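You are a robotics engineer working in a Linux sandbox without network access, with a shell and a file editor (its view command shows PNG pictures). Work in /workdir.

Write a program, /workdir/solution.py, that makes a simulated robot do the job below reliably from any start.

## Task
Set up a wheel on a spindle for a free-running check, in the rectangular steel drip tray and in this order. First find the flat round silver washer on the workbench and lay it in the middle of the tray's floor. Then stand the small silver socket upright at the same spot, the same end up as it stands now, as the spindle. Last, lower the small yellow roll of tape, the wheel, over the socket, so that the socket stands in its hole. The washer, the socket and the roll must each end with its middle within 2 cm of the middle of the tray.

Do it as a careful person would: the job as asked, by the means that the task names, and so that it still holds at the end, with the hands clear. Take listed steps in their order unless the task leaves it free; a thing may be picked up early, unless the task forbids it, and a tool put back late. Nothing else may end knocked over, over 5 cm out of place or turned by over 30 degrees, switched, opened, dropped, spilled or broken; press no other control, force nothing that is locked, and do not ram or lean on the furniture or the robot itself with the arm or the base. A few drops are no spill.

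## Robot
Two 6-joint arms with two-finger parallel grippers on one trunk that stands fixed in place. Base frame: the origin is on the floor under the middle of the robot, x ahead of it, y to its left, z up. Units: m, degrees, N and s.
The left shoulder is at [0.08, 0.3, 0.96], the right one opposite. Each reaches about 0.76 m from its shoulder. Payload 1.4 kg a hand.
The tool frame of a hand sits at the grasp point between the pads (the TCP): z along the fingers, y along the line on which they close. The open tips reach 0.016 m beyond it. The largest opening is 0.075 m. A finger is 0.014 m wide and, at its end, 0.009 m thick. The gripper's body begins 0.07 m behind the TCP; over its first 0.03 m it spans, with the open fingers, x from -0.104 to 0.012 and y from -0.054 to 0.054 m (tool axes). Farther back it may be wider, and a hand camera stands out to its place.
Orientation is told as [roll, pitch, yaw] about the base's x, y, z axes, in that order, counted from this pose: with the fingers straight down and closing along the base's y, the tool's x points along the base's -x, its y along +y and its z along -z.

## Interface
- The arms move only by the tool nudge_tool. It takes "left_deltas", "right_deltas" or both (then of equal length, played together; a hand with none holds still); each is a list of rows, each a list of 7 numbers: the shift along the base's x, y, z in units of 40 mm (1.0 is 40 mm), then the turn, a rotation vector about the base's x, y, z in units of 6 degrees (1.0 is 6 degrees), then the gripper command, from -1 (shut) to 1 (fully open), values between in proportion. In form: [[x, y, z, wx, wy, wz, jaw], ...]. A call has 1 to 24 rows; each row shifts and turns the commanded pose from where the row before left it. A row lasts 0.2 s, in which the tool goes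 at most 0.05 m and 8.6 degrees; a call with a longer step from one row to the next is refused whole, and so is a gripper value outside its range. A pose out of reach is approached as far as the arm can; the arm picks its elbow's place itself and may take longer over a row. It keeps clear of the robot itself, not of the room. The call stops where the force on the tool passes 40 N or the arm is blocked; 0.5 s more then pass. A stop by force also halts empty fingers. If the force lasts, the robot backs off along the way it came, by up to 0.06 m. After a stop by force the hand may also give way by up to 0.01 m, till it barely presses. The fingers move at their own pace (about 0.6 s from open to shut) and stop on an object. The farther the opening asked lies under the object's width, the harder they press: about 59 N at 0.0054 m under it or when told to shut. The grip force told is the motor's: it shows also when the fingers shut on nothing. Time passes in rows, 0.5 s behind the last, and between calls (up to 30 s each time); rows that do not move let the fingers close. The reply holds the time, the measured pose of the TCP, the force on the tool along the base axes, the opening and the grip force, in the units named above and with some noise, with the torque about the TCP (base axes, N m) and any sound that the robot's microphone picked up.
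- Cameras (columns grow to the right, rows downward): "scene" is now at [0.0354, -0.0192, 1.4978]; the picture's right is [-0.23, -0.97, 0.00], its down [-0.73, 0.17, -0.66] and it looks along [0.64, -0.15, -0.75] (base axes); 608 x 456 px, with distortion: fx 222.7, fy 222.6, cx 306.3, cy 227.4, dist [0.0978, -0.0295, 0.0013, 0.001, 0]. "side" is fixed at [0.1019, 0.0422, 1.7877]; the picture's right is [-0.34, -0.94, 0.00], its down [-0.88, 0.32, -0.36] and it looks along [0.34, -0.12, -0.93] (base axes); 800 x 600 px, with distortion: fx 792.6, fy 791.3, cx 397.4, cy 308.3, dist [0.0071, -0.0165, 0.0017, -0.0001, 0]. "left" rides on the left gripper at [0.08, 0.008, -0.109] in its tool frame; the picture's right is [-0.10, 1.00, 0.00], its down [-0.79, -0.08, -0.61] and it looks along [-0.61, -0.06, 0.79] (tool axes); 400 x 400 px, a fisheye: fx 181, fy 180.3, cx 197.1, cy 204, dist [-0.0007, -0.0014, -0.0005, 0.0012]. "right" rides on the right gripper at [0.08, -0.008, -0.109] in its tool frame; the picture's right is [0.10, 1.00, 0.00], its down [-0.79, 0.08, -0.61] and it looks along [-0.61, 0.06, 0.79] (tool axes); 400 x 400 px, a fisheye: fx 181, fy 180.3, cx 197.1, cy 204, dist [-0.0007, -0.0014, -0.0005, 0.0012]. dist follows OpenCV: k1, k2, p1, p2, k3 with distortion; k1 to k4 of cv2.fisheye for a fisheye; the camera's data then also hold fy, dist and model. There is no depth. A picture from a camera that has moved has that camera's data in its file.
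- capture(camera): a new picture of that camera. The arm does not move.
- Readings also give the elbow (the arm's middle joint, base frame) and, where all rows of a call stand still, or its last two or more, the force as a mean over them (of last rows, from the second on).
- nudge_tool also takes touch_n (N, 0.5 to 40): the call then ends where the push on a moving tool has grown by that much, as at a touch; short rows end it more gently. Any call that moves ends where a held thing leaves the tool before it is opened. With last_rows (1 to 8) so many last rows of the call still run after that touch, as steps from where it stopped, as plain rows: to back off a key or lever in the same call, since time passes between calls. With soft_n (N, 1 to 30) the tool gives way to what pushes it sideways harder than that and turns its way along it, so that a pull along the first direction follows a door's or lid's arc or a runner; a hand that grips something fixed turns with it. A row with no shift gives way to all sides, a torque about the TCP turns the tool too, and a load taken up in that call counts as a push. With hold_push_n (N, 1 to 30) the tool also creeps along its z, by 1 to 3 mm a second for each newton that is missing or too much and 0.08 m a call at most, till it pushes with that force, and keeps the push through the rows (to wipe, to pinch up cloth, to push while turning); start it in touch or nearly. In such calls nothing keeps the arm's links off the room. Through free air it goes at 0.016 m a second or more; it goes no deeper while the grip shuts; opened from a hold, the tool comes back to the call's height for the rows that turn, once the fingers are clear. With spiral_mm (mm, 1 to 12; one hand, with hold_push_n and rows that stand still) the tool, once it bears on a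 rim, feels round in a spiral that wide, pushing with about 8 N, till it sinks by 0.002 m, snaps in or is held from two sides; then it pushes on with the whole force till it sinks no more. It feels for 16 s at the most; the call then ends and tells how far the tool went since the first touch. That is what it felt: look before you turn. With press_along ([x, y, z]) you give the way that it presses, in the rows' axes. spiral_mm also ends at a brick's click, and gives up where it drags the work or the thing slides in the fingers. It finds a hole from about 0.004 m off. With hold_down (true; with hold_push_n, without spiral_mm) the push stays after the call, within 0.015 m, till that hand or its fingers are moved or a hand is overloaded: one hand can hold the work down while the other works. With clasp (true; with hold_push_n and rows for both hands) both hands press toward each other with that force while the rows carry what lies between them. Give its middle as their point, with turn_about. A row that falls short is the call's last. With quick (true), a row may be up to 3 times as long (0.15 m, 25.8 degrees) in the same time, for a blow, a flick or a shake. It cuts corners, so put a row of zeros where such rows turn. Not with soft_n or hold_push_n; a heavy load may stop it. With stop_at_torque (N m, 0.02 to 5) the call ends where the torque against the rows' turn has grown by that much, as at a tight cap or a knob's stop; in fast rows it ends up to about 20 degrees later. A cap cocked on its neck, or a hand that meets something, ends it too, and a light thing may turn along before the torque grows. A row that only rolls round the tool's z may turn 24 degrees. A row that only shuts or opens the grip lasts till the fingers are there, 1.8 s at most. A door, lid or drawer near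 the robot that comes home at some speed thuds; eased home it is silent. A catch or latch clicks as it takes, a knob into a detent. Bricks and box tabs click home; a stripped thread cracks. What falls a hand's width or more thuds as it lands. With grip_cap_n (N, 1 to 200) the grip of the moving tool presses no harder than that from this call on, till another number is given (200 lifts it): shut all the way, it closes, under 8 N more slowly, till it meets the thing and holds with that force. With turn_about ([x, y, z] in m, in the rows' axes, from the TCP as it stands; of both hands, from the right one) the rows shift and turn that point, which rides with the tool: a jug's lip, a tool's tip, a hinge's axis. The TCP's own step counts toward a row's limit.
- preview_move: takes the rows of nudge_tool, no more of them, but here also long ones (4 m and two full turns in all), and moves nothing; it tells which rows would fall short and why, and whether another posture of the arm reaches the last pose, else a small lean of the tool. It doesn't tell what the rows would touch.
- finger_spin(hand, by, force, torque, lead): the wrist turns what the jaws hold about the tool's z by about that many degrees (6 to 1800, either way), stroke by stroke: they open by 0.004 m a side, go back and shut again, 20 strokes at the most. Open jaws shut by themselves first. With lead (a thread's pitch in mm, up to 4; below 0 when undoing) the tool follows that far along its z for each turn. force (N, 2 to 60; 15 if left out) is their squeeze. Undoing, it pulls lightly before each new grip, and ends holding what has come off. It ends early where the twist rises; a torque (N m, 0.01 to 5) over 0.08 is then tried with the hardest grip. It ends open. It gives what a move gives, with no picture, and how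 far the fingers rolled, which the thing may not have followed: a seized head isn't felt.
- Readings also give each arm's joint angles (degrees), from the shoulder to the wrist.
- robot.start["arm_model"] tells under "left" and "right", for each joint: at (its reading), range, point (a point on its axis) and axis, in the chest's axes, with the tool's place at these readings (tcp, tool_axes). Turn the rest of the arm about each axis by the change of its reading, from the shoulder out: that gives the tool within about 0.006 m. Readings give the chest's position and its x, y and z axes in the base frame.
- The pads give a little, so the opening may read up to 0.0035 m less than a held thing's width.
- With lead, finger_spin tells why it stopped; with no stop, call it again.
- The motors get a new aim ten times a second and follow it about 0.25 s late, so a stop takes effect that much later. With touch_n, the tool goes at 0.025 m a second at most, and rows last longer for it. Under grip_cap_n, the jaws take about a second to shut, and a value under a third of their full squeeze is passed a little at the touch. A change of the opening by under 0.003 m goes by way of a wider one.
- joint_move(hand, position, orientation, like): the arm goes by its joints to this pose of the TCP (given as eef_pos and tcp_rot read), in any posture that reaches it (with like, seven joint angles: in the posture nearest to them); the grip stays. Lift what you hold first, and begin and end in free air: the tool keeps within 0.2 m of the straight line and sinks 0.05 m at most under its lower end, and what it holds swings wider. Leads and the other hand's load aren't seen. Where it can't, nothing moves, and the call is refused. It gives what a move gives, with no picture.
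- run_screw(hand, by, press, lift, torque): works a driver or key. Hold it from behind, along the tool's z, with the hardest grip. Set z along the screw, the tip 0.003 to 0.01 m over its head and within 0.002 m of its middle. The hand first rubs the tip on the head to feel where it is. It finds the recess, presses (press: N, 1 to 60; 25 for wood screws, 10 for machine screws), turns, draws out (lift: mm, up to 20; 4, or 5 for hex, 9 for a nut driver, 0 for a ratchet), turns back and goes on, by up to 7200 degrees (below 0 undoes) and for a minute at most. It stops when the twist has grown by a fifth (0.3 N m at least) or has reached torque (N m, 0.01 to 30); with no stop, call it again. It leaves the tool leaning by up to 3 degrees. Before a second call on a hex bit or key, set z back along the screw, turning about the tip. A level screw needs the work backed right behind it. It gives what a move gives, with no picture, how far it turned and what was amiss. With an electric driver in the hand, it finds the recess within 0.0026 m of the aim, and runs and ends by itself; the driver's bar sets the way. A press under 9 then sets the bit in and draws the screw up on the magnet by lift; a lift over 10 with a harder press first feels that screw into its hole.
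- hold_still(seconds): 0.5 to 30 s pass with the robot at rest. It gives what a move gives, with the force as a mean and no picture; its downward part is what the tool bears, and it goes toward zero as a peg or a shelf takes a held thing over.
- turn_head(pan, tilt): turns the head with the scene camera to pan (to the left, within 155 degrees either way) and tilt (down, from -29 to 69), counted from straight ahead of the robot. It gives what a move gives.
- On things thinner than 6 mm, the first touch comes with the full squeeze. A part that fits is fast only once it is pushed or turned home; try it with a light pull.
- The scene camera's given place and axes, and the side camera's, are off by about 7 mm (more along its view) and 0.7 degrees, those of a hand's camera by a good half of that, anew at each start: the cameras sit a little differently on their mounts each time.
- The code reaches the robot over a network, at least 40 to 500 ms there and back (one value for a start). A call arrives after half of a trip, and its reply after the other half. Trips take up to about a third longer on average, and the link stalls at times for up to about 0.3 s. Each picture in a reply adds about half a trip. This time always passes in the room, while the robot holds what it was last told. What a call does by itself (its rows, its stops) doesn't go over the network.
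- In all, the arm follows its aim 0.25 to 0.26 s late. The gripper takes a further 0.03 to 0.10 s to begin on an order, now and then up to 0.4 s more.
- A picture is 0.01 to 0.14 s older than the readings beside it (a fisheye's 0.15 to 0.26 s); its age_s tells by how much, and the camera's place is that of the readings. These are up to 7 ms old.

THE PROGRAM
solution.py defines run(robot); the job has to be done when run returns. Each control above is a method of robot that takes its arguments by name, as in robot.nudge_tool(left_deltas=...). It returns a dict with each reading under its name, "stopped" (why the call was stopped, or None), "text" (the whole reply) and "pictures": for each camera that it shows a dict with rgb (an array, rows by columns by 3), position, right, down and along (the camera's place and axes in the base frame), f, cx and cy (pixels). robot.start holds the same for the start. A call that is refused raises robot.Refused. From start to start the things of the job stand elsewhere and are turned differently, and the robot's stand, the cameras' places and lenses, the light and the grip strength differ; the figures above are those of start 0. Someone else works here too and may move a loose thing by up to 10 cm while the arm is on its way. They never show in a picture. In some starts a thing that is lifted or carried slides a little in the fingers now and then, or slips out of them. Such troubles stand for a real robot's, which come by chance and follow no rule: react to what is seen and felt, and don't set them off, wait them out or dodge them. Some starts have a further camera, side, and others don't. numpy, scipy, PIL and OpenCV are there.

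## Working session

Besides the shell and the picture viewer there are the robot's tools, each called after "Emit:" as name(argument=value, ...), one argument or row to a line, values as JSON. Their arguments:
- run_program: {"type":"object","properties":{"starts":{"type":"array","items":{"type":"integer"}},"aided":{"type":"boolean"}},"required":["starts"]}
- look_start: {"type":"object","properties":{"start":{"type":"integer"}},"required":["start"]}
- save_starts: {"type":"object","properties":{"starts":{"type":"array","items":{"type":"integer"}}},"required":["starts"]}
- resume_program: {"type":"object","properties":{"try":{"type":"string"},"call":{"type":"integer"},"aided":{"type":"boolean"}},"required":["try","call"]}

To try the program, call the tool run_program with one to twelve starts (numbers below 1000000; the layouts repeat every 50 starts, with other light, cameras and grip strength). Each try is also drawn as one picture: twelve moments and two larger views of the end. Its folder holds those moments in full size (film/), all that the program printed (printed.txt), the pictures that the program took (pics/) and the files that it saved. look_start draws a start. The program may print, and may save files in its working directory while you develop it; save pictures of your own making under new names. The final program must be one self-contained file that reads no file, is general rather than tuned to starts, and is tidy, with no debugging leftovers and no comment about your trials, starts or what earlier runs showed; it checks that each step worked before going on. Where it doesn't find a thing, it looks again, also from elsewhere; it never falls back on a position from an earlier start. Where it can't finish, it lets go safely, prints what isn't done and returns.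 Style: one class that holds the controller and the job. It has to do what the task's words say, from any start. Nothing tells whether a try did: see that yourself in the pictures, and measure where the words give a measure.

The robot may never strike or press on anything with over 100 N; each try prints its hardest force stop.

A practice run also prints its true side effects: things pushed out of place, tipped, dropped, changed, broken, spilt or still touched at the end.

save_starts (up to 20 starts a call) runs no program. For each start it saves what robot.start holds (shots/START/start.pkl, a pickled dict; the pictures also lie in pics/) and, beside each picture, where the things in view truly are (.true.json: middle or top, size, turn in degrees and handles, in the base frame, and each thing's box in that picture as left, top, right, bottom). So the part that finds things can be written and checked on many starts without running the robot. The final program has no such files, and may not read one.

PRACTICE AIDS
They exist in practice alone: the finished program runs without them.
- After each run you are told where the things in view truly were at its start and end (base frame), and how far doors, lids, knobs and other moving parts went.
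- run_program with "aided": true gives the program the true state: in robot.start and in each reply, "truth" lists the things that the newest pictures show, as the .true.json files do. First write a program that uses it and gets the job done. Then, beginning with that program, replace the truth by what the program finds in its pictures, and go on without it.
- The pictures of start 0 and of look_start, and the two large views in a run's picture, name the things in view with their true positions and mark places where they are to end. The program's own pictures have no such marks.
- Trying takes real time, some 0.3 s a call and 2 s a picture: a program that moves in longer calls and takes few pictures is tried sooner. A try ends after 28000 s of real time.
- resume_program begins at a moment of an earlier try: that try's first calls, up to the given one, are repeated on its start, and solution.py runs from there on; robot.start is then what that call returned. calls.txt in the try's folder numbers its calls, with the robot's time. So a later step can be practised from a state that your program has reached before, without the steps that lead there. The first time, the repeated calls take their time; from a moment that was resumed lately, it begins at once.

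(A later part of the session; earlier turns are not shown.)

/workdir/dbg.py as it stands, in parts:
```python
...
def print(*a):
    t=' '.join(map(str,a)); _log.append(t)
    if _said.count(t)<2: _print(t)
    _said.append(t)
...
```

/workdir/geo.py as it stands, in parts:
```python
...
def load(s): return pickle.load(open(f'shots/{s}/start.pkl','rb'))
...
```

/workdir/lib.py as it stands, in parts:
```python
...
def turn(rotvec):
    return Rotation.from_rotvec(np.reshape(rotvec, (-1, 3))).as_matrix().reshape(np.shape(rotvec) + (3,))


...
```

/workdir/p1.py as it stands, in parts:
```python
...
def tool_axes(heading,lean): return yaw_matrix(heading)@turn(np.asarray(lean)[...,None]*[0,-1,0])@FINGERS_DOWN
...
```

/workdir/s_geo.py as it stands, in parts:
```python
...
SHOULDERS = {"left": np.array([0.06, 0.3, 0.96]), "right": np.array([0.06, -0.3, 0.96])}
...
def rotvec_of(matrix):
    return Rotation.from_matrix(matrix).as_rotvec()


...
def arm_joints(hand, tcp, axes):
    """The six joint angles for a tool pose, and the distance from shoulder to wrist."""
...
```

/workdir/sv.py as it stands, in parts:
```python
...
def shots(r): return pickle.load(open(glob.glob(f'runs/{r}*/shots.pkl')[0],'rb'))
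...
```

```bash
cd /workdir; cat s_vis.py
```

```text
# ---------------------------------------------------------------- pictures

def make_view(picture):
    """A picture with its camera's pose, its grey and yellow channels and a mask of usable pixels."""
    rgb = picture["rgb"].astype(np.float32)
    warm = np.minimum(rgb[..., 0], rgb[..., 1])
    rows, cols = warm.shape
    usable = np.zeros((rows, cols), np.float32)
    if picture["model"] == "fisheye":
        cv2.circle(usable, (cols // 2, rows // 2 + 1), cols // 2 - 7, 1, -1)
    else:
        usable[2:-2, 2:-2] = 1
    return dict(picture, position=np.array(picture["position"], float), usable=usable,
                axes=np.array([picture[key] for key in ("right", "down", "along")]),
                grey=cv2.cvtColor(rgb, cv2.COLOR_RGB2GRAY), yellow=255 * (warm - rgb[..., 2]) / (warm + 30))


def project(view, points):
    """Pixel positions of points."""
    q = (points - view["position"]) @ view["axes"].T
    x, y, z, k = q[..., 0], q[..., 1], q[..., 2], view["dist"]
    if view["model"] == "fisheye":
        r = np.hypot(x, y) + 1e-9
        t = np.arctan2(r, z)
        s = t * t
        gain = t * (1 + s * (k[0] + s * (k[1] + s * (k[2] + s * k[3])))) / r
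        u, v = x * gain, y * gain
    else:
        z = np.maximum(z, 1e-3)
        x, y = x / z, y / z
        s = np.minimum(x * x + y * y, 3.0)
        gain = 1 + s * (k[0] + s * (k[1] + s * k[4]))
        u = x * gain + 2 * k[2] * x * y + k[3] * (s + 2 * x * x)
        v = y * gain + 2 * k[3] * x * y + k[2] * (s + 2 * y * y)
    return np.stack([view["f"] * u + view["cx"], view["fy"] * v + view["cy"]], -1)


def sample(image, pixels):
    """Bilinear samples of an image at a two-dimensional array of pixels; zero outside it."""
    return cv2.remap(image, pixels.astype(np.float32), None, cv2.INTER_LINEAR)


def silhouette(view, corners):
    """The pixels that a convex body covers."""
    edges = np.linspace(corners[:, None], corners[None], 6).reshape(-1, 3)
    mask = np.zeros(view["grey"].shape, np.float32)
    return cv2.fillConvexPoly(mask, cv2.convexHull(np.round(project(view, edges)).astype(np.int32)), 1)


def hide(view, bodies):
    """The same view without the pixels that these convex bodies cover."""
    return dict(view, usable=np.prod([view["usable"]] + [1 - silhouette(view, body) for body in bodies], 0))


def hand_bodies(tcp, axes, opening):
    fingers = [[(x, side * (opening / 2 + y), z) for x, y, z in hull] for side in (-1, 1) for hull in FINGER_HULLS]
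    return [np.array(hull) @ axes.T + tcp for hull in fingers + [BODY_HULL]]


def part_body(name, middle, up, margin):
    part = PARTS[name]
    ends = np.vstack([ring(part.radius + margin, side * (part.height + margin) / 2, 16) for side in (-1, 1)])
    return ends @ frame(up, np.cross(up, [1, 1, 1])).T + middle


def tray_body(tray, margin=0.005):
    return grid([-1, 1], [-1, 1], [0, 1]) * [*(TRAY_HALF + margin), TRAY_HEIGHT] @ tray.rotation.T + tray.centre


# ---------------------------------------------------------------- outlines and their fit

UPRIGHT, LEANING, LYING = UP[None], unit(ring(0.22, 1, 6)), ring(1, 0, 12, 0, 180)


def curve(points, along, out, sign=0, weight=1.0):
    """Edge samples: `sign` says whether the picture mostly gets brighter (1) or darker (-1) toward `out`."""
    n = len(points)
    return dict(points=points, along=np.broadcast_to(along, (n, 3)), out=np.broadcast_to(out, (n, 3)),
                sign=np.full(n, sign), weight=np.full(n, weight))


def joined(curves):
    return {key: np.concatenate([c[key] for c in curves]) for key in curves[0]}


def arc(radius, height, count, first=0, last=360, weight=1.0):
    out = ring(1, 0, count, first, last)
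    return curve(radius * out + height * UP, np.cross(UP, out), out, 0, weight)


def tray_outline(eye, spacing=0.01):
    """The rim, and the foot of each inner wall that an eye (in the tray's frame) sees."""
    curves = []
    for out in ring(1, 0, 4, -45, 315):
        along = np.cross(UP, out)
        reach, span = abs(out[:2]) @ TRAY_HALF, abs(along[:2]) @ TRAY_HALF - TRAY_CORNER
        line = np.linspace(-span, span, int(2 * span / spacing) + 1)[:, None] * along
        inset, inward = (0.0015, -1) if eye @ out < reach else (0, 1)
        curves.append(curve(line + (reach - inset) * out + TRAY_HEIGHT * UP, along, -inward * out, 1))
        foot = line + (reach - 0.004) * out + 0.008 * UP
        at_rim = foot + (eye - foot) * (TRAY_HEIGHT - 0.008) / max(eye[2] - 0.008, 1e-3)
        seen = (np.abs(at_rim[:, :2]) < TRAY_HALF - 0.01).all(1)
        curves.append(curve(foot[seen], along, out + UP, -1, 0.15))
    return joined(curves)


def part_outline(name, eye):
    """The edges of a hollow cylinder that an eye (in the part's frame) sees."""
    part = PARTS[name]
    toward = np.degrees(bearing(eye))
    half = np.degrees(np.arccos(min(part.radius / np.hypot(*eye[:2]), 1)))
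    face_open = min(abs(unit(eye)[2]) / 0.4, 1)
    curves = []
    for end in (-part.height / 2, part.height / 2):
        face_seen = eye[2] / end > 1
        curves.append(arc(part.radius, end, 14, toward - half, toward + half, 0.35 * face_open if face_seen else 1.0))
        if face_seen:
            curves += [arc(part.radius, end, 14, toward + half, toward + 360 - half), arc(part.bore, end, 18, weight=face_open)]
    count = round(3 * part.height / part.radius)
    heights = ((np.arange(count)[:, None] + 0.5) / count - 0.5) * part.height * UP
    return joined(curves + [curve(part.radius * out + heights, UP, out) for out in ring(1, 0, 2, toward - 2 * half, toward + 2 * half)])


def finger_outline(opening):
    """The silhouette of both fingertips as the hand's camera sees it, in the tool frame."""
    curves = []
    for side in (-1, 1):
        for ends, out, count, weight in zip(FINGER_EDGES, ([0, -side, 0], [0, side, 0], UP), (14, 14, 2), (1.0, 1.0, 3.0)):
            a, b = (np.array([x, side * (opening / 2 + y), z]) for x, y, z in ends)
            curves.append(curve(np.linspace(a, b, count), unit(b - a), np.array(out, float), 1, weight))
    return joined(curves)


def edge_field(view, blur, channel="grey", faint=3.0):
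    """Edge direction per pixel as a doubled-angle vector, of length near 1 on a clear edge."""
    image = cv2.GaussianBlur(view[channel], (0, 0), 0.7)
    gx, gy = (cv2.Sobel(image, cv2.CV_32F, i, 1 - i, scale=0.125) for i in (1, 0))
    field = np.dstack([gx * gx - gy * gy, 2 * gx * gy]) * (view["usable"] / (gx * gx + gy * gy + faint ** 2))[..., None]
    return cv2.GaussianBlur(field, (0, 0), blur)


def short_edges(field):
    """The same field without the edges that run on for longer than a part is wide."""
    soft = cv2.GaussianBlur(field, (0, 0), 1.0)
    angle = np.arctan2(soft[..., 1], soft[..., 0]) / 2
    along, pixels = np.dstack([-np.sin(angle), np.cos(angle)]), np.dstack(np.indices(angle.shape)[::-1])
    runs = [np.mean([dot(sample(soft, pixels + way * far * along), unit(soft)) > 0.2 for far in (12, 20, 28, 36)], 0) for way in (1, -1)]
    return field * np.clip(2.5 - 2.5 * np.maximum(*runs), 0, 1).astype(np.float32)[..., None]


def outline_scores(view, field, outline, centres, rotations):
    """How well an outline lies on the picture's edges, for each of many poses."""
    scores = []
    for i in range(0, len(centres), 4000):
        turned = np.swapaxes(rotations[i:i + 4000], 1, 2)
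        points = outline["points"] @ turned + centres[i:i + 4000, None]
        pixels = project(view, points)
        t = unit(project(view, points + 1e-3 * outline["along"] @ turned) - pixels)
        f = sample(field, pixels)
        agree = f[..., 0] * (t[..., 1] ** 2 - t[..., 0] ** 2) - f[..., 1] * 2 * t[..., 0] * t[..., 1]
        scores.append(agree @ outline["weight"] / outline["weight"].sum())
    return np.concatenate(scores)


def match_edges(view, channel, outline, centre, rotation, reach):
    """For each outline sample the best edge within `reach` pixels: its pixel, normal, strength and visibility."""
    points = outline["points"] @ rotation.T + centre
    pixels = project(view, points)
    along = unit(project(view, points + 1e-3 * outline["along"] @ rotation.T) - pixels)
    normal = along[:, ::-1] * [1, -1]
    outward = project(view, points + 1e-3 * outline["out"] @ rotation.T) - pixels
    normal *= np.where(dot(normal, outward) < 0, -1, 1)[:, None]
    steps = np.arange(-reach - 1, reach + 1.01, 0.25)
    line = pixels[:, None] + steps[:, None] * normal[:, None]
    profile = sum(sample(view[channel], line + k * along[:, None]) for k in (-1, 0, 1)) / 3
    slope, steps = (profile[:, 6:] - profile[:, :-6]) / 1.5, steps[3:-3]
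    sign = outline["sign"][:, None]
    slope = np.where(sign * slope < 0, 0.3, 1.0) * np.abs(slope)
    mid = slope[:, 1:-1]
    peaks = np.where((mid >= slope[:, :-2]) & (mid > slope[:, 2:]), np.maximum(mid, 0), 0)
    best = (np.sqrt(peaks) * np.exp(-0.5 * (steps[1:-1] / reach) ** 2)).argmax(1)
    rows = np.arange(len(best))
    before, peak, after = (slope[rows, best + k] for k in (0, 1, 2))
    offset = steps[best + 1] + 0.125 * np.clip((after - before) / (2 * peak - before - after + 1e-6), -1, 1)
    seen = sample(view["usable"], line).min(1) > 0.5
    return pixels + offset[:, None] * normal, normal, peaks[rows, best] * seen, seen


def fit_pose(view, outline_for, centre, rotation, spread, reaches, channel="grey", start=np.zeros(6), pivot=None, faint=4.0):
    """Refine a rigid pose on the picture's edges. `spread` is the prior's deviation in shift (3) and turn (3)."""
    pivot = centre if pivot is None else pivot
    prior = np.diag(np.asarray(spread, float) ** -2.0)
    change = np.array(start, float)

    def posed(x):
        return pivot + turn(x[3:]) @ (centre - pivot) + x[:3], turn(x[3:]) @ rotation

    def misses(x):
        c, r = posed(x)
        return dot(project(view, outline["points"] @ r.T + c) - found, normal)

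    for reach in reaches:
        at, turned = posed(change)
        outline = outline_for((view["position"] - at) @ turned)
        found, normal, strength, seen = match_edges(view, channel, outline, at, turned, reach)
        trust = outline["weight"] * strength ** 2 / (strength ** 2 + faint ** 2)
        miss = misses(change)
        jacobian = np.stack([(misses(change + 1e-5 * e) - miss) / 1e-5 for e in np.eye(6)], 1)
        step = np.zeros(6)
        for _ in range(4):
            w = trust / (1 + ((miss + jacobian @ step) / (0.35 * reach)) ** 2) ** 2
            step = -np.linalg.solve(jacobian.T @ (w[:, None] * jacobian) + prior, jacobian.T @ (w * miss) + prior @ change)
        change = change + step
    hits = trust @ np.exp(-0.5 * (misses(change) / 0.6) ** 2)
    visible = outline["weight"] @ seen
    at, turned = posed(change)
    return SimpleNamespace(centre=at, rotation=turned, change=change, merit=hits - 0.5 * change @ prior @ change,
                           support=hits / max(visible, 1e-6), shown=visible / outline["weight"].sum())


def best_apart(scores, places, count, apart):
    """Indices of the best scores, no two of whose places lie nearer than `apart`."""
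    scores, chosen = scores.copy(), []
    while len(chosen) < count and len(scores) and scores.max() > -1:
        chosen.append(scores.argmax())
        scores[np.linalg.norm(places - places[chosen[-1]], axis=1) < apart] = -1
    return chosen


def search_tray(view):
    """The best fit of the tray anywhere on the bench."""
    poses = grid(np.arange(0.3, 0.76, 0.012), np.arange(-0.45, 0.45, 0.012), np.radians(np.arange(0, 180, 6)))
    centres = np.c_[poses[:, :2], np.full(len(poses), BENCH_Z)]
    outline = tray_outline(UP, 0.025)
    rim = {key: value[outline["weight"] == 1] for key, value in outline.items()}
    scores = outline_scores(view, edge_field(view, 1.8, faint=8), rim, centres, yaw_matrix(poses[:, 2]))
    spread = [0.02, 0.02, 0.008, 0.012, 0.012, 0.1]
    starts = [(centres[i], yaw_matrix(poses[i, 2])) for i in best_apart(scores, poses * [1, 1, 0.15], 8, 0.02)]
    for reaches in ((4, 3, 2, 2, 1.5, 1.5), (3, 2, 1.5, 1.5)):
        best = max((fit_pose(view, tray_outline, *start, spread, reaches) for start in starts), key=lambda fit: fit.merit)
        near = best.centre * [1, 1, 0] + grid([-0.005, 0, 0.005], [-0.005, 0, 0.005], [BENCH_Z])
        starts = [(centre, yaw_matrix(bearing(best.rotation[:, 0]))) for centre in near]
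    return best


def track_tray(view, tray, tcp, spread):
    """The tray's pose in the view of a hand whose own pose is off by about `spread`."""
    draws = np.random.default_rng(0).normal(size=(6000, 6)) * spread
    turns = turn(draws[:, 3:])
    outline = tray_outline((view["position"] - tray.centre) @ tray.rotation, 0.02)
    scores = outline_scores(view, edge_field(view, 2.5, faint=8), outline,
                            tcp + turns @ (tray.centre - tcp) + draws[:, :3], turns @ tray.rotation)
    starts = [np.zeros(6), *draws[np.argsort(-scores)[:8]]]
    fits = [fit_pose(view, tray_outline, tray.centre, tray.rotation, spread, (8, 6, 4, 3, 2, 2, 1.5), start=start, pivot=tcp)
            for start in starts]
    return max(fits, key=lambda fit: fit.merit)


def fit_fingers(view, opening):
    """Where the fingers appear, against where they should, in a view given in the tool frame."""
    outline = finger_outline(opening)
    ray = unit(PINCH - view["position"])
    across = np.arange(-0.012, 0.0121, 0.001)
    shifts = grid(across, across, np.arange(-0.006, 0.0061, 0.003)) @ np.array([[0, 1, 0], np.cross(ray, [0, 1, 0]), ray])
    points, shade = outline["points"] + shifts[:, None], np.log(view["grey"] + 10)
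    outside, inside = (sample(shade, project(view, points + gap * outline["out"])) for gap in (0.002, -0.002))
    best = shifts[(np.minimum(outside - inside, 0.6) @ outline["weight"]).argmax()]
    return fit_pose(view, lambda eye: outline, np.zeros(3), np.eye(3), [0.004] * 3 + [1e-5] * 3, (3, 2, 1.5, 1.5),
                    start=[*best, 0, 0, 0], faint=10)


def fit_part(view, name, middles, ups):
    """The best fit of a part's outline, begun from the most promising of these middles and directions."""
    if name == "tape":
        channel, reaches, field = "yellow", (3, 2, 1.5, 1.5), edge_field(view, 1.5, "yellow")
    else:
        channel, reaches, field = "grey", (1.5, 1.5, 1, 1), short_edges(edge_field(view, 0.6))
    eyes = view["position"] - middles
    scores = np.array([outline_scores(view, field, part_outline(name, np.array([0.15, 0, eyes.mean(0) @ up])), middles,
                                      frame(up, eyes)) for up in ups])
    fits, spread = [], [0.006] * 3 + [0.02, 0.02, 0.15 if is_lying(ups[0]) else 0.02]
    for i in best_apart(scores.max(0), middles, 5, 0.004):
        fit = fit_pose(view, lambda eye: part_outline(name, eye), middles[i], frame(ups[scores[:, i].argmax()], eyes[i]),
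                       spread, reaches, channel, faint=3)
        fit.quality = (scores[:, i].max() / max(fit.shown, 0.7) + fit.support * min(fit.shown / 0.6, 1)) / 2
        fits.append(fit)
    return max(fits, key=lambda fit: fit.quality)


def likeliest_fit(fits):
    """The best of some fits, of which the earlier are likelier."""
    best = None
    for fit in fits:
        if best is None or fit.quality > best.quality + 0.03:
            best = fit
        if best.quality > 0.55:
            break
    return best


def on_ray(view, fit, planes):
    """The point on the line of sight to a fit that best suits its apparent size and these (normal, point, doubt) planes."""
    ray = fit.centre - view["position"]
    planes = [(unit(ray), fit.centre, 0.15 * ray @ ray), *planes]
    slopes = np.array([normal @ ray / doubt for normal, _, doubt in planes])
    misses = np.array([normal @ (point - fit.centre) / doubt for normal, point, doubt in planes])
    return fit.centre + ray * (slopes @ misses) / (slopes @ slopes)


def socket_top(view, fit):
    """A vector toward a lying socket's top, the end farther from the groove of its waist. The longer it is, the surer."""
    axis, toward = fit.rotation[:, 2], unit(view["position"] - fit.centre)
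    axes = frame(axis, toward)
    roughness = []
    for way in (1, -1):
        skin = np.array([ring(PARTS["socket"].radius, way * z, 15, -65, 65) for z in np.linspace(*SOCKET_WAIST, 9)])
        roughness.append(np.abs(np.diff(sample(view["grey"], project(view, skin @ axes.T + fit.centre)), axis=0)).mean())
    return axis * (1 - (axis @ toward) ** 2) * (roughness[0] - roughness[1]) / (sum(roughness) + 1e-6)


# ---------------------------------------------------------------- the bench from afar

def shade_pattern(name):
    """Points on and around a part that faces along x, and how light each looks from the head."""
    part = PARTS[name]
    r, h = part.radius, part.height
    if name == "socket":
        side = np.vstack([ring(r, z, 2, -50, 50) for z in (0.005, 0.01, 0.015, 0.02)])
        zones = [(ring(0.003, h, 6), -1), (side, -0.45)]
    else:
        zones = [(ring((r + part.bore) / 2, h, 14), 1), (ring(part.bore / 4, h, 4), -0.1)]
    for gap in (0.002, 0.005) if name == "washer" else (0.006, 0.012):
        zones += [(ring(r + gap, 0, 5, -90, 90), -0.2 * (gap < 0.003)), (ring(r + gap, h, 5, 90, 270), 0), (ring(r + gap, h / 2, 2), 0)]
    return np.vstack([points for points, _ in zones]), np.concatenate([np.full(len(points), shade) for points, shade in zones])


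def shade_scores(view, name, places):
    """The correlation of the picture with the light and dark of a part that stands on each of these places."""
    points, shades = shade_pattern(name)
    channel, noise = ("yellow", 15) if name == "tape" else ("grey", 2)
    image, scores = cv2.GaussianBlur(view[channel], (0, 0), 0.4), []
    for some in np.array_split(places, len(places) // 8000 + 1):
        seen = sample(image, project(view, points @ np.swapaxes(frame(UP, view["position"] - some), 1, 2) + some[:, None]))
        seen -= seen.mean(1, keepdims=True)
        scores.append(seen @ unit(shades - shades.mean()) / np.sqrt(dot(seen, seen) + len(shades) * noise ** 2))
    return np.concatenate(scores)


def map_pixels(view):
    return project(view, grid(MAP_X, MAP_Y, [BENCH_Z]).reshape(len(MAP_X), len(MAP_Y), 3))


def wide_patches(cells, anchor):
    """Those of the cells that form wide patches which reach the anchor."""
    cells = cv2.morphologyEx(cells.astype(np.uint8), cv2.MORPH_OPEN, cv2.getStructuringElement(cv2.MORPH_ELLIPSE, (7, 7)))
    count, patches = cv2.connectedComponents(cells, connectivity=4)
    return np.isin(patches, [k for k in range(1, count) if (patches[anchor] == k).any() and (patches == k).sum() > 600])


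def bare_bench(view, tray):
    """The map cells that show bare bench: smooth, of the colour that prevails and joined to the tray."""
    pixels = map_pixels(view)
    shade = np.log(cv2.medianBlur(view["rgb"], 3).astype(np.float32) + 20)
    contrast = cv2.morphologyEx(shade, cv2.MORPH_GRADIENT, np.ones((3, 3))).max(2)
    behind_tray = sample(silhouette(view, tray_body(tray)), pixels)
    beside_tray = cv2.dilate(behind_tray, np.ones((1, 21))) > 0
    smooth = wide_patches((sample(contrast, pixels) < 0.08) & (behind_tray == 0) & (sample(view["usable"], pixels) > 0), beside_tray)
    x, y = np.meshgrid(MAP_X, MAP_Y, indexing="ij")
    terms, colours, plain = np.dstack([x ** 0, x, y, y * y]), sample(shade, pixels), smooth
    for tolerance in (0.4, 0.25, 0.15, 0.12):
        plain = smooth & (np.abs(colours - terms @ np.linalg.lstsq(terms[plain], colours[plain], rcond=None)[0]).max(2) < tolerance)
    return wide_patches(plain, beside_tray)


def clutter(view, bench):
    """The map cells behind the bench's front edge that show something other than bare bench."""
    known = bench | (sample(view["usable"], map_pixels(view)) < 1)
    cells = ((np.cumsum(known, 0) > 0) & ~known).astype(np.uint8)
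    return cv2.morphologyEx(cells, cv2.MORPH_OPEN, np.ones((8, 8))) > 0


def distance_to(cells):
    return CELL * cv2.distanceTransform((~cells).astype(np.uint8), cv2.DIST_L2, 5)
```

```bash
cd /workdir; cat lg.sh pl.py sk.py; ls runs | tail -50 | tr '\n' ' '; sh lg.sh 021_start35 1 200 | cut -c1-170 | tail -60
```

```text
# compact log: lg.sh run from to
sed -n "$2,$3p" runs/$1*/log.txt | sed -E 's/ tw \[[^]]*\]//; s/ +/ /g; s/\[ /[/g' | cut -c1-130
import pickle,sys,numpy as np,sol as S
np.set_printoptions(precision=1,suppress=True,linewidth=200,sign=' ',floatmode='fixed')
d=pickle.load(open(f'/workdir/runs/{sys.argv[1]}/shots.pkl','rb'))
for p in d['plays']:
    if int(sys.argv[2])<=p[0]<=int(sys.argv[3]):
        print(p[0],'cmd',(p[2][:,:3].sum(0)*1e3),'lead',p[2][0,:3]*1e3,'at',p[4][0]*1e3,'made',(p[4][0]-p[3][0])*1e3,'rot',np.degrees(S.rotvec_of(p[4][1]@p[3][1].T)),'F',p[5],'stretch %.3f'%S.arm_joints(p[1],*p[4])[1])
import glob,re,sys,numpy as np
H={'washer':[],'socket':[],'tape':[]}; stalls=[]
for f in sorted(glob.glob('/workdir/runs/*/log.txt')):
    if int(f.split('/')[3][:3])<int(sys.argv[1]): continue
    cur=(None,False)
    for l in open(f):
        m=re.search(r'route (\w+) \w+ cost \S+ head/lean (\S+)',l)
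        if m: cur=(m[1],m[2]=='-')
        m=re.search(r'sink (\w+) at \[([^\]]*)\] short \[([^\]]*)\]',l)
        if m:
            at=np.array(m[2].split(),float); sh=np.array(m[3].split(),float)
            if m[1]=='True' and cur[1]: H[cur[0]].append(at)
            run=0
            for x in sh:
                if x>1.5: run+=x
                else:
                    if run: stalls.append(run)
                    run=0
np.set_printoptions(precision=1,suppress=True,linewidth=200)
for k,v in H.items():
    if v: v=np.array(v); print(k,len(v),'z',np.sort(v[:,2]),'\n  xy',np.sort(np.hypot(v[:,0],v[:,1])))
print(len(stalls),np.sort(stalls)[-40:])
015_start24 015_start30 015_start31 015_start8 016_start0 016_start1 016_start3 016_start30 016_start31 016_start6 016_start7 016_start8 017_start10 017_start12 017_start14 017_start15 017_start16 017_start17 017_start18 017_start19 017_start20 017_start22 017_start30 017_start8 018_start0 018_start10 018_start14 018_start16 018_start20 018_start3 019_start0 019_start10 019_start14 019_start16 019_start20 019_start3 020_start25 020_start26 020_start27 020_start28 020_start29 020_start32 021_start29 021_start33 021_start34 021_start35 021_start36 021_start37 021_start38 021_start39 [89] #21 l [472.9 2.6 868.6] b [0.5 19.3 -5.5] w 38.2 TOUCH -1.6
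[89] socket follow q [469.2 -5.2 863.0] LYING 99 (0.38) err [-0.2 7.6 1.0] tilt 90
[90] shut: w 18.4 F 27.3
[92] #22 l [469.4 5.4 947.1] b [0.9 19.5 -4.3] w 18.4 tray 0.69 0.95 
[92] held q off [0.8 8.8] err [0.2 7.4 2.5] tilt 88
[92] route socket left cost 18.6 head/lean - 70/-28 RELAY [390.0 360.0 864.0]
[95] #23 l [392.8 363.5 947.8] b [0.9 19.5 -4.3] w 15.8 tray 0.58 0.37 
[95] held q off [0.8 8.8] err [2.3 17.2 -3.8] tilt 11
[97] #24 l [391.7 365.5 895.1] b [0.9 19.5 -4.3] w 15.8 tray 0.00 0.00 
[97] held q off [0.8 8.8] err [2.3 16.0 -4.2] tilt 5
[108] sink True at [-2.0 -4.1 -5.0] short [0.7 -1.0 -2.8 0.7 0.3 2.6 2.6 2.8]
[111] #25 l [391.9 359.6 948.0] b [0.9 19.5 -4.3] w 38.0 tray 0.60 0.37 
[111] socket r0.015 q 0.65 [387.2 350.2 864.0] err [1.4 12.4 0.0] tilt 0
[111] put done q 0.65
[111] route socket left cost 1.7 head/lean 9/32 -50/32 tray
[114] #26 l [381.1 344.9 957.1] b [-1.9 13.1 -3.9] w 38.0 tray 0.88 0.49 
[114] tape r0.04 q 0.68 [424.5 268.4 859.5] err [2.3 3.4 0.5] tilt 0
[114] socket r0.04 q 0.69 [386.2 342.6 864.0] err [0.4 4.7 0.0] tilt 0
[116] #27 l [381.6 342.1 909.1] b [-2.2 12.2 -2.7] w 38.0 tray 0.90 0.44 
[116] socket follow q 0.67 [386.8 342.3 864.0] err [1.0 4.5 0.0] tilt 0
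[120] sink False at [-0.8 -0.4 -4.0] short [-3.6 -5.6 -4.1]
[121] #28 l [381.4 341.1 869.9] b [-2.4 12.1 -2.4] w 38.0 tray 0.85 0.38 
[121] socket follow q 0.55 0.55 [390.5 344.0 864.0] err [4.7 6.2 0.0] tilt 0
[122] shut: w 16.1 F 28.0
[124] #29 l [382.4 341.4 950.2] b [-1.9 12.9 -2.8] w 16.1 tray 0.87 0.46 
[124] held q off [-4.7 10.5] err [4.8 6.1 -2.4] tilt 0
[124] route socket left cost 1.3 head/lean - -50/32 tray
[126] #30 l [475.2 -35.9 961.7] b [1.4 14.9 -3.0] w 16.0 tray 0.88 0.69 
[126] held q off [-4.7 10.5] err [1.0 -1.2 2.1] tilt 1
[126] washer r0.015 q 0.52 [474.4 -46.6 855.2] err [-0.1 -0.8 0.2] tilt 0
[131] #31 l [467.2 -39.4 902.1] b [1.3 15.1 -4.8] w 16.0 tray 0.85 0.57 
[131] held q off [-4.7 10.5] err [0.8 -0.9 0.7] tilt 1
[138] sink True at [6.4 -3.7 0.0] short [-2.0 -0.5 -2.8 2.4 3.0 3.0]
[147] sink True at [6.1 -5.8 -0.2] short [1.9 -0.3 0.4 2.5 3.0 2.6]
[158] sink True at [3.9 -4.0 -0.6] short [4.1 0.3 -1.5 2.0 2.9 2.7]
[161] #32 l [468.9 -39.5 949.3] b [0.8 15.5 -4.5] w 38.1 tray 0.88 0.67 
[161] socket r0.015 q 0.48 0.52 0.44 [474.0 -42.0 870.5] err [-1.5 3.7 1.5] tilt 14
[161] put done q 0.48 0.52 0.44
[161] route tape left cost 1.5 head/lean -5/28 -50/28 tray
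[164] #33 l [419.6 261.5 958.4] b [-3.4 9.8 -1.8] w 74.9 tray 0.84 0.70 
[164] tape r0.04 q 0.67 [422.9 266.9 859.5] err [0.7 1.9 0.5] tilt 0
[166] #34 l [418.9 269.5 901.9] b [-3.1 9.4 -0.9] w 74.9 tray 0.74 0.56 
[166] tape follow q 0.66 [423.3 267.1 859.5] err [1.2 2.1 0.5] tilt 0
[170] sink False at [-1.2 -0.4 -1.9] short [-3.9 -3.5 -1.9]
[171] #35 l [418.7 267.0 868.7] b [-3.1 9.4 -1.0] w 74.9 tray 0.63 0.48 
[171] tape follow q 0.69 [422.7 265.9 859.5] err [0.5 0.9 0.5] tilt 0
[172] shut: w 59.4 F 27.7
[174] #36 l [419.2 268.1 950.4] b [-3.6 9.9 -1.8] w 59.4 tray 0.86 0.66 
[174] held q 0.67 off [4.1 17.3] err [1.5 1.7 0.2] tilt 1
[174] route tape left cost 1.6 head/lean - -50/28 tray
[176] #37 l [477.6 -35.5 961.4] b [0.8 14.8 -3.0] w 58.8 tray 0.91 0.58 
[176] held q 0.61 off [4.5 13.7] err [-1.4 0.6 4.2] tilt 1
[176] socket r0.015 q 0.48 0.42 0.45 [472.5 -41.8 870.5] err [-3.0 3.9 1.5] tilt 14
[179] #38 l [471.3 -41.0 918.6] b [1.2 14.9 -4.7] w 58.8 tray 0.86 0.60 
[179] held q 0.56 off [3.3 17.7] err [1.0 -1.2 0.3] tilt 1
[190] sink True at [-0.5 0.4 3.3] short [-1.1 -0.2 1.2 -1.8 -1.9 2.6 2.7 2.5]
[193] #39 l [469.2 -39.7 956.8] b [0.8 14.1 -3.1] w 74.8 tray 0.86 0.74 
[193] tape r0.015 q 0.68 [471.3 -43.4 863.5] err [1.8 -2.6 -1.5] tilt 3
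[193] put done q 0.68 0.54
The wheel is on its spindle.
```

```bash
cd /workdir; python3 pl.py 021_start35 127 160; echo; python3 pl.py 021_start35 98 110; echo;  python3 pl.py 021_start35 180 192
```

```text
127 cmd [ -7.8  -3.4 -58.6] lead [-0.2 -0.2  0.0] at [465.5 -54.5 892.6] made [ -8.3  -3.7 -72.1] rot [-0.1  1.1 -1.0] F [1.4, -0.7, 0.0] stretch 0.457
128 cmd [  0.3   2.0  13.0] lead [-0.3  1.5 -0.5] at [464.0 -53.0 899.3] made [-1.5  1.5  6.7] rot [-0.4  0.1 -0.0] F [0.9, 0.1, -1.8] stretch 0.456
129 cmd [ 5.0 -3.7 10.8] lead [ 2.9 -2.7  4.0] at [468.4 -56.8 913.0] made [ 4.4 -3.8 13.7] rot [-1.1 -1.8 -0.1] F [8.0, -6.0, 0.6] stretch 0.458
130 cmd [ -4.4   4.9 -18.3] lead [ -2.2   2.0 -11.4] at [465.9 -54.5 906.9] made [-2.5  2.3 -6.1] rot [ 0.5  0.5 -0.1] F [4.9, -3.0, 1.0] stretch 0.456
132 cmd [ -0.6   1.6 -11.6] lead [-0.1  0.1 -2.6] at [464.2 -51.5 895.9] made [ -1.7   3.0 -11.0] rot [ 0.2  0.5  0.1] F [1.4, -0.9, 1.2] stretch 0.451
133 cmd [ -1.0  -0.8 -10.9] lead [-2.2  0.7 -3.9] at [464.3 -52.4 888.4] made [ 0.1 -0.9 -7.5] rot [ 0.2  0.3 -0.2] F [-0.1, 0.8, 0.6] stretch 0.450
134 cmd [ 1.1 -0.8 -2.1] lead [ 0.0 -0.2  1.2] at [465.0 -52.7 882.3] made [ 0.7 -0.3 -6.1] rot [-0.1 -0.5  0.3] F [2.0, -1.3, 0.9] stretch 0.447
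135 cmd [-0.0  0.4 -8.1] lead [-0.4  0.7 -5.1] at [468.4 -54.3 881.7] made [ 3.4 -1.6 -0.6] rot [-0.7 -0.7  0.1] F [0.5, -0.9, 3.7] stretch 0.446
136 cmd [ 1.4 -1.2 -2.7] lead [ 1.4 -1.2  0.3] at [469.6 -56.2 881.7] made [ 1.2 -1.9  0.0] rot [-0.4 -0.6  0.0] F [2.1, -2.0, 3.8] stretch 0.445
137 cmd [ 1.4 -1.2 -2.3] lead [ 1.4 -1.2  0.7] at [471.6 -57.0 881.7] made [ 2.0 -0.8  0.0] rot [-0.4 -0.3  0.0] F [0.4, -0.9, 2.9] stretch 0.445
138 cmd [ 0.0  0.0  5.4] lead [ 0.0  0.0  5.4] at [471.8 -56.7 881.9] made [ 0.2  0.3  0.2] rot [ 0.0  0.0  0.0] F [-4.1, 2.6, 0.4] stretch 0.445
139 cmd [ 3.0 -2.5 27.2] lead [ 3.0 -2.5 17.2] at [468.2 -54.1 888.1] made [-3.6  2.6  6.2] rot [ 0.8  1.0 -0.1] F [-0.3, -0.6, -1.9] stretch 0.448
140 cmd [-5.0  2.0 -7.5] lead [ -3.1   2.0 -11.6] at [464.8 -53.0 891.8] made [-3.4  1.1  3.7] rot [ 0.8  0.9 -0.1] F [-5.1, 5.5, -2.0] stretch 0.451
141 cmd [-1.2  2.2 -8.9] lead [-1.8  2.2 -3.9] at [465.5 -52.5 888.7] made [ 0.7  0.5 -3.1] rot [-0.2 -0.1  0.1] F [1.8, -1.1, 1.1] stretch 0.450
142 cmd [-0.3 -0.6 -4.0] lead [-0.2 -0.1 -0.6] at [464.9 -52.7 885.0] made [-0.6 -0.2 -3.7] rot [ 0.1 -0.1 -0.0] F [-1.1, 0.5, 1.8] stretch 0.448
143 cmd [ 0.5 -0.0 -3.9] lead [ 0.1  0.3 -0.9] at [466.3 -52.3 882.4] made [ 1.4  0.4 -2.6] rot [-0.3 -0.0  0.1] F [0.1, 0.1, 1.0] stretch 0.447
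144 cmd [-0.8 -0.5 -3.4] lead [ 0.1  0.2 -0.4] at [466.9 -55.6 881.9] made [ 0.6 -3.3 -0.5] rot [-0.4 -0.6 -0.1] F [4.6, -3.1, 2.6] stretch 0.446
145 cmd [ 1.5 -1.3 -2.1] lead [ 1.5 -1.3  0.9] at [471.5 -58.3 881.9] made [ 4.6 -2.7  0.0] rot [-1.0 -1.1  0.1] F [6.3, -5.6, 2.7] stretch 0.445
146 cmd [ 1.1 -0.9 -3.2] lead [ 1.1 -0.9 -0.2] at [471.5 -58.9 881.5] made [ 0.0 -0.6 -0.4] rot [-0.1 -0.1 -0.1] F [0.9, -0.3, 3.8] stretch 0.445
147 cmd [ 0.0  0.0  5.1] lead [ 0.0  0.0  5.1] at [471.5 -58.8 881.7] made [ 0.0  0.1  0.2] rot [ 0.0  0.0  0.0] F [-3.0, 2.6, 0.7] stretch 0.445
148 cmd [ 2.8 -2.4 27.1] lead [ 2.8 -2.4 17.1] at [468.3 -55.6 885.9] made [-3.2  3.2  4.2] rot [ 0.9  1.1  0.1] F [-1.0, 0.6, -1.9] stretch 0.448
149 cmd [-3.9  3.1  5.1] lead [-2.0  1.7 -1.1] at [464.5 -53.3 891.8] made [-3.8  2.3  5.9] rot [ 0.8  1.0 -0.2] F [-0.2, 0.2, -1.4] stretch 0.451
150 cmd [ 2.3 -0.8 -8.1] lead [ 0.5  0.1 -8.4] at [467.0 -55.4 897.4] made [ 2.5 -2.1  5.6] rot [-0.4 -0.4  0.1] F [-3.6, 3.5, -1.0] stretch 0.453
151 cmd [-0.8  1.7 -6.0] lead [-0.2  0.5 -0.7] at [466.9 -55.0 893.6] made [-0.1  0.4 -3.8] rot [ 0.1 -0.1  0.2] F [-2.6, 2.6, 0.2] stretch 0.452
152 cmd [-0.5  1.2 -1.8] lead [ 1.0 -0.8  4.1] at [467.6 -54.8 891.8] made [ 0.7  0.2 -1.8] rot [-0.2 -0.1  0.1] F [1.1, -1.1, 1.0] stretch 0.451
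153 cmd [-0.4  0.3 -8.5] lead [-0.4  0.3 -3.6] at [467.4 -55.0 887.1] made [-0.2 -0.2 -4.7] rot [ 0.0  0.0  0.0] F [0.8, -0.2, 1.2] stretch 0.449
154 cmd [-1.5  1.6  2.1] lead [ 0.5 -0.4  5.1] at [465.4 -52.2 882.6] made [-2.0  2.8 -4.5] rot [ 0.5  0.5 -0.2] F [-1.7, 1.9, -0.1] stretch 0.447
155 cmd [-1.1 -0.8 -7.4] lead [-1.1  0.1 -4.4] at [466.3 -54.8 881.6] made [ 0.9 -2.6 -1.0] rot [-0.4 -0.5 -0.1] F [0.9, -0.8, 1.9] stretch 0.447
156 cmd [ 0.3 -0.3 -4.4] lead [ 0.3 -0.3 -1.4] at [468.8 -57.1 881.5] made [ 2.5 -2.3 -0.1] rot [-0.7 -0.8  0.0] F [3.6, -3.8, 3.9] stretch 0.446
157 cmd [ 1.7 -1.4 -2.3] lead [ 1.7 -1.4  0.7] at [469.2 -57.2 881.2] made [ 0.4 -0.1 -0.3] rot [-0.1 -0.1  0.0] F [1.8, -0.4, 3.4] stretch 0.445
158 cmd [ 0.0  0.0  4.6] lead [ 0.0  0.0  4.6] at [469.3 -57.0 881.3] made [ 0.1  0.2  0.1] rot [ 0.0  0.0  0.0] F [-3.4, 3.0, 0.9] stretch 0.445
159 cmd [ 0.0  0.0  0.0] lead [ 0.0  0.0  0.0] at [468.9 -56.8 880.6] made [-0.4  0.2 -0.7] rot [ 0.1  0.1 -0.0] F [1.4, -0.7, 2.2] stretch 0.445
160 cmd [ 2.9 -2.4 94.3] lead [ 2.9 -2.4 17.1] at [468.1 -55.0 953.8] made [-0.8  1.8 73.2] rot [ 0.5  0.5  0.0] F [-0.3, 0.0, -2.4] stretch 0.475

98 cmd [ 0.7 -0.8  6.8] lead [ 0.8  0.1  3.8] at [ 391.4  345.9  899.9] made [ 0.6 -0.1  0.5] rot [-0.0 -0.1 -0.1] F [-0.3, 0.4, -0.8] stretch 0.431
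99 cmd [-0.7 -0.8  2.5] lead [ 0.0 -0.0  0.0] at [ 391.2  344.3  901.1] made [-0.2 -1.6  1.2] rot [ 0.2 -0.5 -0.2] F [3.5, 3.1, -0.4] stretch 0.430
100 cmd [ -2.0  -1.1 -16.9] lead [-1.0 -0.5 -7.9] at [ 389.9  344.0  892.8] made [-1.3 -0.3 -8.3] rot [ 0.1 -0.1 -0.2] F [-1.7, 1.2, 0.9] stretch 0.426
101 cmd [ 0.3 -0.3 -8.2] lead [-0.0  0.0 -0.0] at [ 388.9  343.4  883.6] made [-1.0 -0.6 -9.2] rot [-0.2  0.2 -0.0] F [0.0, 0.7, 1.2] stretch 0.422
102 cmd [ 0.8  0.1 -4.5] lead [-0.5 -0.2 -0.9] at [ 390.1  343.7  877.2] made [ 1.2  0.3 -6.4] rot [-0.1  0.1  0.1] F [-0.1, 1.0, 0.6] stretch 0.422
103 cmd [-0.1 -0.1 -4.0] lead [-0.2 -0.0 -1.0] at [ 390.3  344.1  874.9] made [ 0.2  0.4 -2.3] rot [ 0.1 -0.3  0.0] F [0.7, 0.3, 1.2] stretch 0.421
104 cmd [-0.5 -0.8 -4.5] lead [-0.4 -0.4 -1.5] at [ 389.6  343.3  872.2] made [-0.7 -0.8 -2.7] rot [-0.1  0.0 -0.0] F [1.4, 0.8, 2.3] stretch 0.419
105 cmd [ 0.5  0.5 -3.3] lead [-0.1  0.1 -0.3] at [ 389.1  342.0  871.8] made [-0.5 -1.3 -0.4] rot [-0.4  0.1  0.0] F [-1.2, -0.8, 3.0] stretch 0.419
106 cmd [-1.7 -0.7 -3.8] lead [-1.7 -0.7 -0.8] at [ 388.9  340.4  871.4] made [-0.2 -1.6 -0.4] rot [-0.6  0.1  0.1] F [-0.7, 0.5, 5.3] stretch 0.418
107 cmd [ 0.0  0.0 -3.0] lead [ 0.0  0.0  0.0] at [ 388.7  339.9  871.2] made [-0.2 -0.5 -0.2] rot [-0.2 -0.0  0.0] F [0.6, 0.7, 4.4] stretch 0.418
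108 cmd [ 0.0  0.0  5.0] lead [ 0.0  0.0  5.0] at [ 388.2  339.6  871.4] made [-0.5 -0.3  0.2] rot [-0.2  0.1  0.1] F [-2.8, -1.0, 3.3] stretch 0.418
109 cmd [ 0.0  0.0  0.0] lead [ 0.0  0.0  0.0] at [ 387.7  339.4  872.2] made [-0.5 -0.2  0.8] rot [-0.2  0.2  0.2] F [0.1, 0.4, -0.2] stretch 0.418
110 cmd [  4.3   1.9  96.0] lead [  4.3   1.9  10.9] at [ 391.0  340.1  952.3] made [  3.3   0.7  80.1] rot [ 2.5 -6.9 -0.4] F [0.4, -0.9, -1.9] stretch 0.431

180 cmd [-2.2  2.1 10.3] lead [ 0.1  0.1 -0.0] at [468.6 -54.4 938.2] made [-1.5  1.5 14.9] rot [-1.3 -1.3  0.4] F [6.7, -4.7, 1.0] stretch 0.485
181 cmd [-0.0 -0.1 -8.5] lead [ 0.7 -0.6 -3.9] at [467.7 -54.4 936.0] made [-0.9  0.0 -2.2] rot [ 0.1  0.3  0.3] F [-4.0, 4.4, -2.8] stretch 0.485
182 cmd [-0.7  2.4 -9.1] lead [ 0.1  0.8 -0.1] at [467.8 -53.1 925.9] made [  0.1   1.3 -10.1] rot [ 0.2  0.2  0.1] F [2.2, -2.5, 0.6] stretch 0.481
183 cmd [-0.2 -0.7 -6.1] lead [ 0.7 -1.0  2.9] at [467.2 -53.0 916.7] made [-0.6  0.1 -9.2] rot [ 0.2  0.1 -0.5] F [3.7, -2.6, 1.5] stretch 0.478
184 cmd [-0.2  0.1 -7.4] lead [ 0.1 -0.1  1.6] at [467.7 -53.0 908.9] made [ 0.5  0.0 -7.8] rot [-0.1 -0.1  0.2] F [6.7, -5.4, 2.4] stretch 0.475
185 cmd [ -0.9   0.2 -10.0] lead [-0.1  0.0 -1.0] at [466.4 -52.4 898.1] made [ -1.3   0.6 -10.8] rot [ 0.2  0.1 -0.1] F [4.8, -4.4, 0.7] stretch 0.470
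186 cmd [ -0.8   0.7 -17.1] lead [ -1.3   1.1 -10.8] at [465.8 -52.2 889.9] made [-0.6  0.2 -8.2] rot [-0.0  0.0 -0.2] F [3.2, -1.7, 1.3] stretch 0.467
187 cmd [ 0.7  0.1 -5.6] lead [-0.4  0.6 -2.6] at [466.6 -51.7 889.5] made [ 0.8  0.5 -0.4] rot [ 0.0  0.0  0.0] F [1.2, -1.2, 3.1] stretch 0.467
188 cmd [ 0.0  0.0 -3.0] lead [ 0.0  0.0 -0.0] at [466.7 -51.8 889.2] made [ 0.1 -0.1 -0.3] rot [ 0.0  0.0  0.0] F [1.0, -0.5, 3.6] stretch 0.467
189 cmd [-0.0 -0.0 -3.0] lead [-0.0 -0.0  0.0] at [466.6 -52.3 888.7] made [-0.1 -0.5 -0.5] rot [-0.2 -0.1  0.0] F [3.6, -2.6, 5.7] stretch 0.466
190 cmd [ 0.0  0.0  4.8] lead [ 0.0  0.0  4.8] at [466.4 -52.4 888.9] made [-0.2 -0.1  0.2] rot [ 0.0  0.0  0.0] F [-2.1, 1.7, 1.5] stretch 0.466
191 cmd [ 0.0  0.0  0.0] lead [ 0.0  0.0  0.0] at [466.3 -52.3 889.4] made [-0.1  0.1  0.5] rot [ 0.0  0.0  0.0] F [1.6, 0.1, 0.3] stretch 0.466
192 cmd [ 1.1 -0.9 72.6] lead [ 1.1 -0.9  4.3] at [468.4 -53.8 959.9] made [ 2.1 -1.5 70.5] rot [-0.4 -0.6 -0.1] F [-6.8, 7.0, -2.8] stretch 0.494
```

```bash
cd /workdir; cat > ks.py <<'E'
import pickle,glob,numpy as np,sol as S
np.set_printoptions(precision=2,suppress=True,linewidth=200)
def jac(h,tcp,A):
    t=np.vstack([np.zeros(6),1e-4*np.eye(6)]); a=S.arm_joints(h,tcp+t[:,:3],S.turn(t[:,3:])@A)[0]
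    return (a[1:]-a[0]).T/1e-4
X=[];Y=[]
for f in sorted(glob.glob('runs/02[01]*/shots.pkl')):
    d=pickle.load(open(f,'rb'))['plays']
    for p,q in zip(d,d[1:]):
        if q[0]!=p[0]+1 or p[1]!=q[1] or q[7] or p[7]: continue
        c=q[2].sum(0)
        if np.linalg.norm(c[:3])>0.03: continue
        made=np.r_[q[4][0]-q[3][0],S.rotvec_of(q[4][1]@q[3][1].T)]
        Ji=jac(q[1],*q[4]); J=np.linalg.inv(Ji)
        X.append(Ji@(c-made)); Y.append(J.T@(np.r_[q[5],q[6]]-np.r_[p[5],p[6]]))
X=np.array(X);Y=np.array(Y); print(len(X))
K=[]
for j in range(6):
    k=(X[:,j]@Y[:,j])/(X[:,j]@X[:,j]); K.append(-k); print(j,k,np.corrcoef(X[:,j],Y[:,j])[0,1])
K=np.abs(K)
for r in (0.35,0.45,0.55):
  for sw in (0,0.7):
    out=[]
    for lean in (-28,-12,0,12,24,32,48,56):
        A=S.tool_axes(sw,np.radians(lean)); tcp=S.SHOULDERS['left']+[r,0,-0.09]
        J=np.linalg.inv(jac('left',tcp,A)); C=J@np.diag(1/K)@J.T
        v=C[:,2]/C[2,2]; fw=np.cross(A[:,1],S.UP)
        out.append(f"{lean}: {v[:3]@fw:.2f} {v[:3]@A[:,1]:.2f} k{1e-3/C[2,2]:.2f}")
    print(r,sw,' | '.join(out))
E
python3 ks.py
```

```text
1252
0 -2.286969577536041 -0.007623779095161046
1 -20.204608168160345 -0.20951010903121153
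2 -64.68152155535807 -0.3984341324621441
3 10.768428660654937 0.1021545861880863
4 -1.9003765429886736 -0.05393515181516484
5 -0.8913701670022586 -0.024266716128039486
0.35 0 -28: -0.12 0.00 k0.13 | -12: 0.03 0.00 k0.15 | 0: 0.24 0.00 k0.16 | 12: 0.46 0.00 k0.16 | 24: 0.62 0.00 k0.14 | 32: 0.66 0.00 k0.13 | 48: 0.65 0.00 k0.11 | 56: 0.61 0.00 k0.10
0.35 0.7 -28: -0.24 -0.46 k0.12 | -12: -0.19 -0.47 k0.14 | 0: 0.01 -0.44 k0.15 | 12: 0.30 -0.34 k0.16 | 24: 0.57 -0.21 k0.15 | 32: 0.66 -0.13 k0.13 | 48: 0.65 0.02 k0.11 | 56: 0.58 0.07 k0.10Traceback (most recent call last):
  File "/workdir/ks.py", line 26, in <module>
    J=np.linalg.inv(jac('left',tcp,A)); C=J@np.diag(1/K)@J.T
    ainv = _umath_linalg.inv(a, signature=signature)
    raise LinAlgError("Singular matrix")
numpy.linalg.LinAlgError: Singular matrix
```

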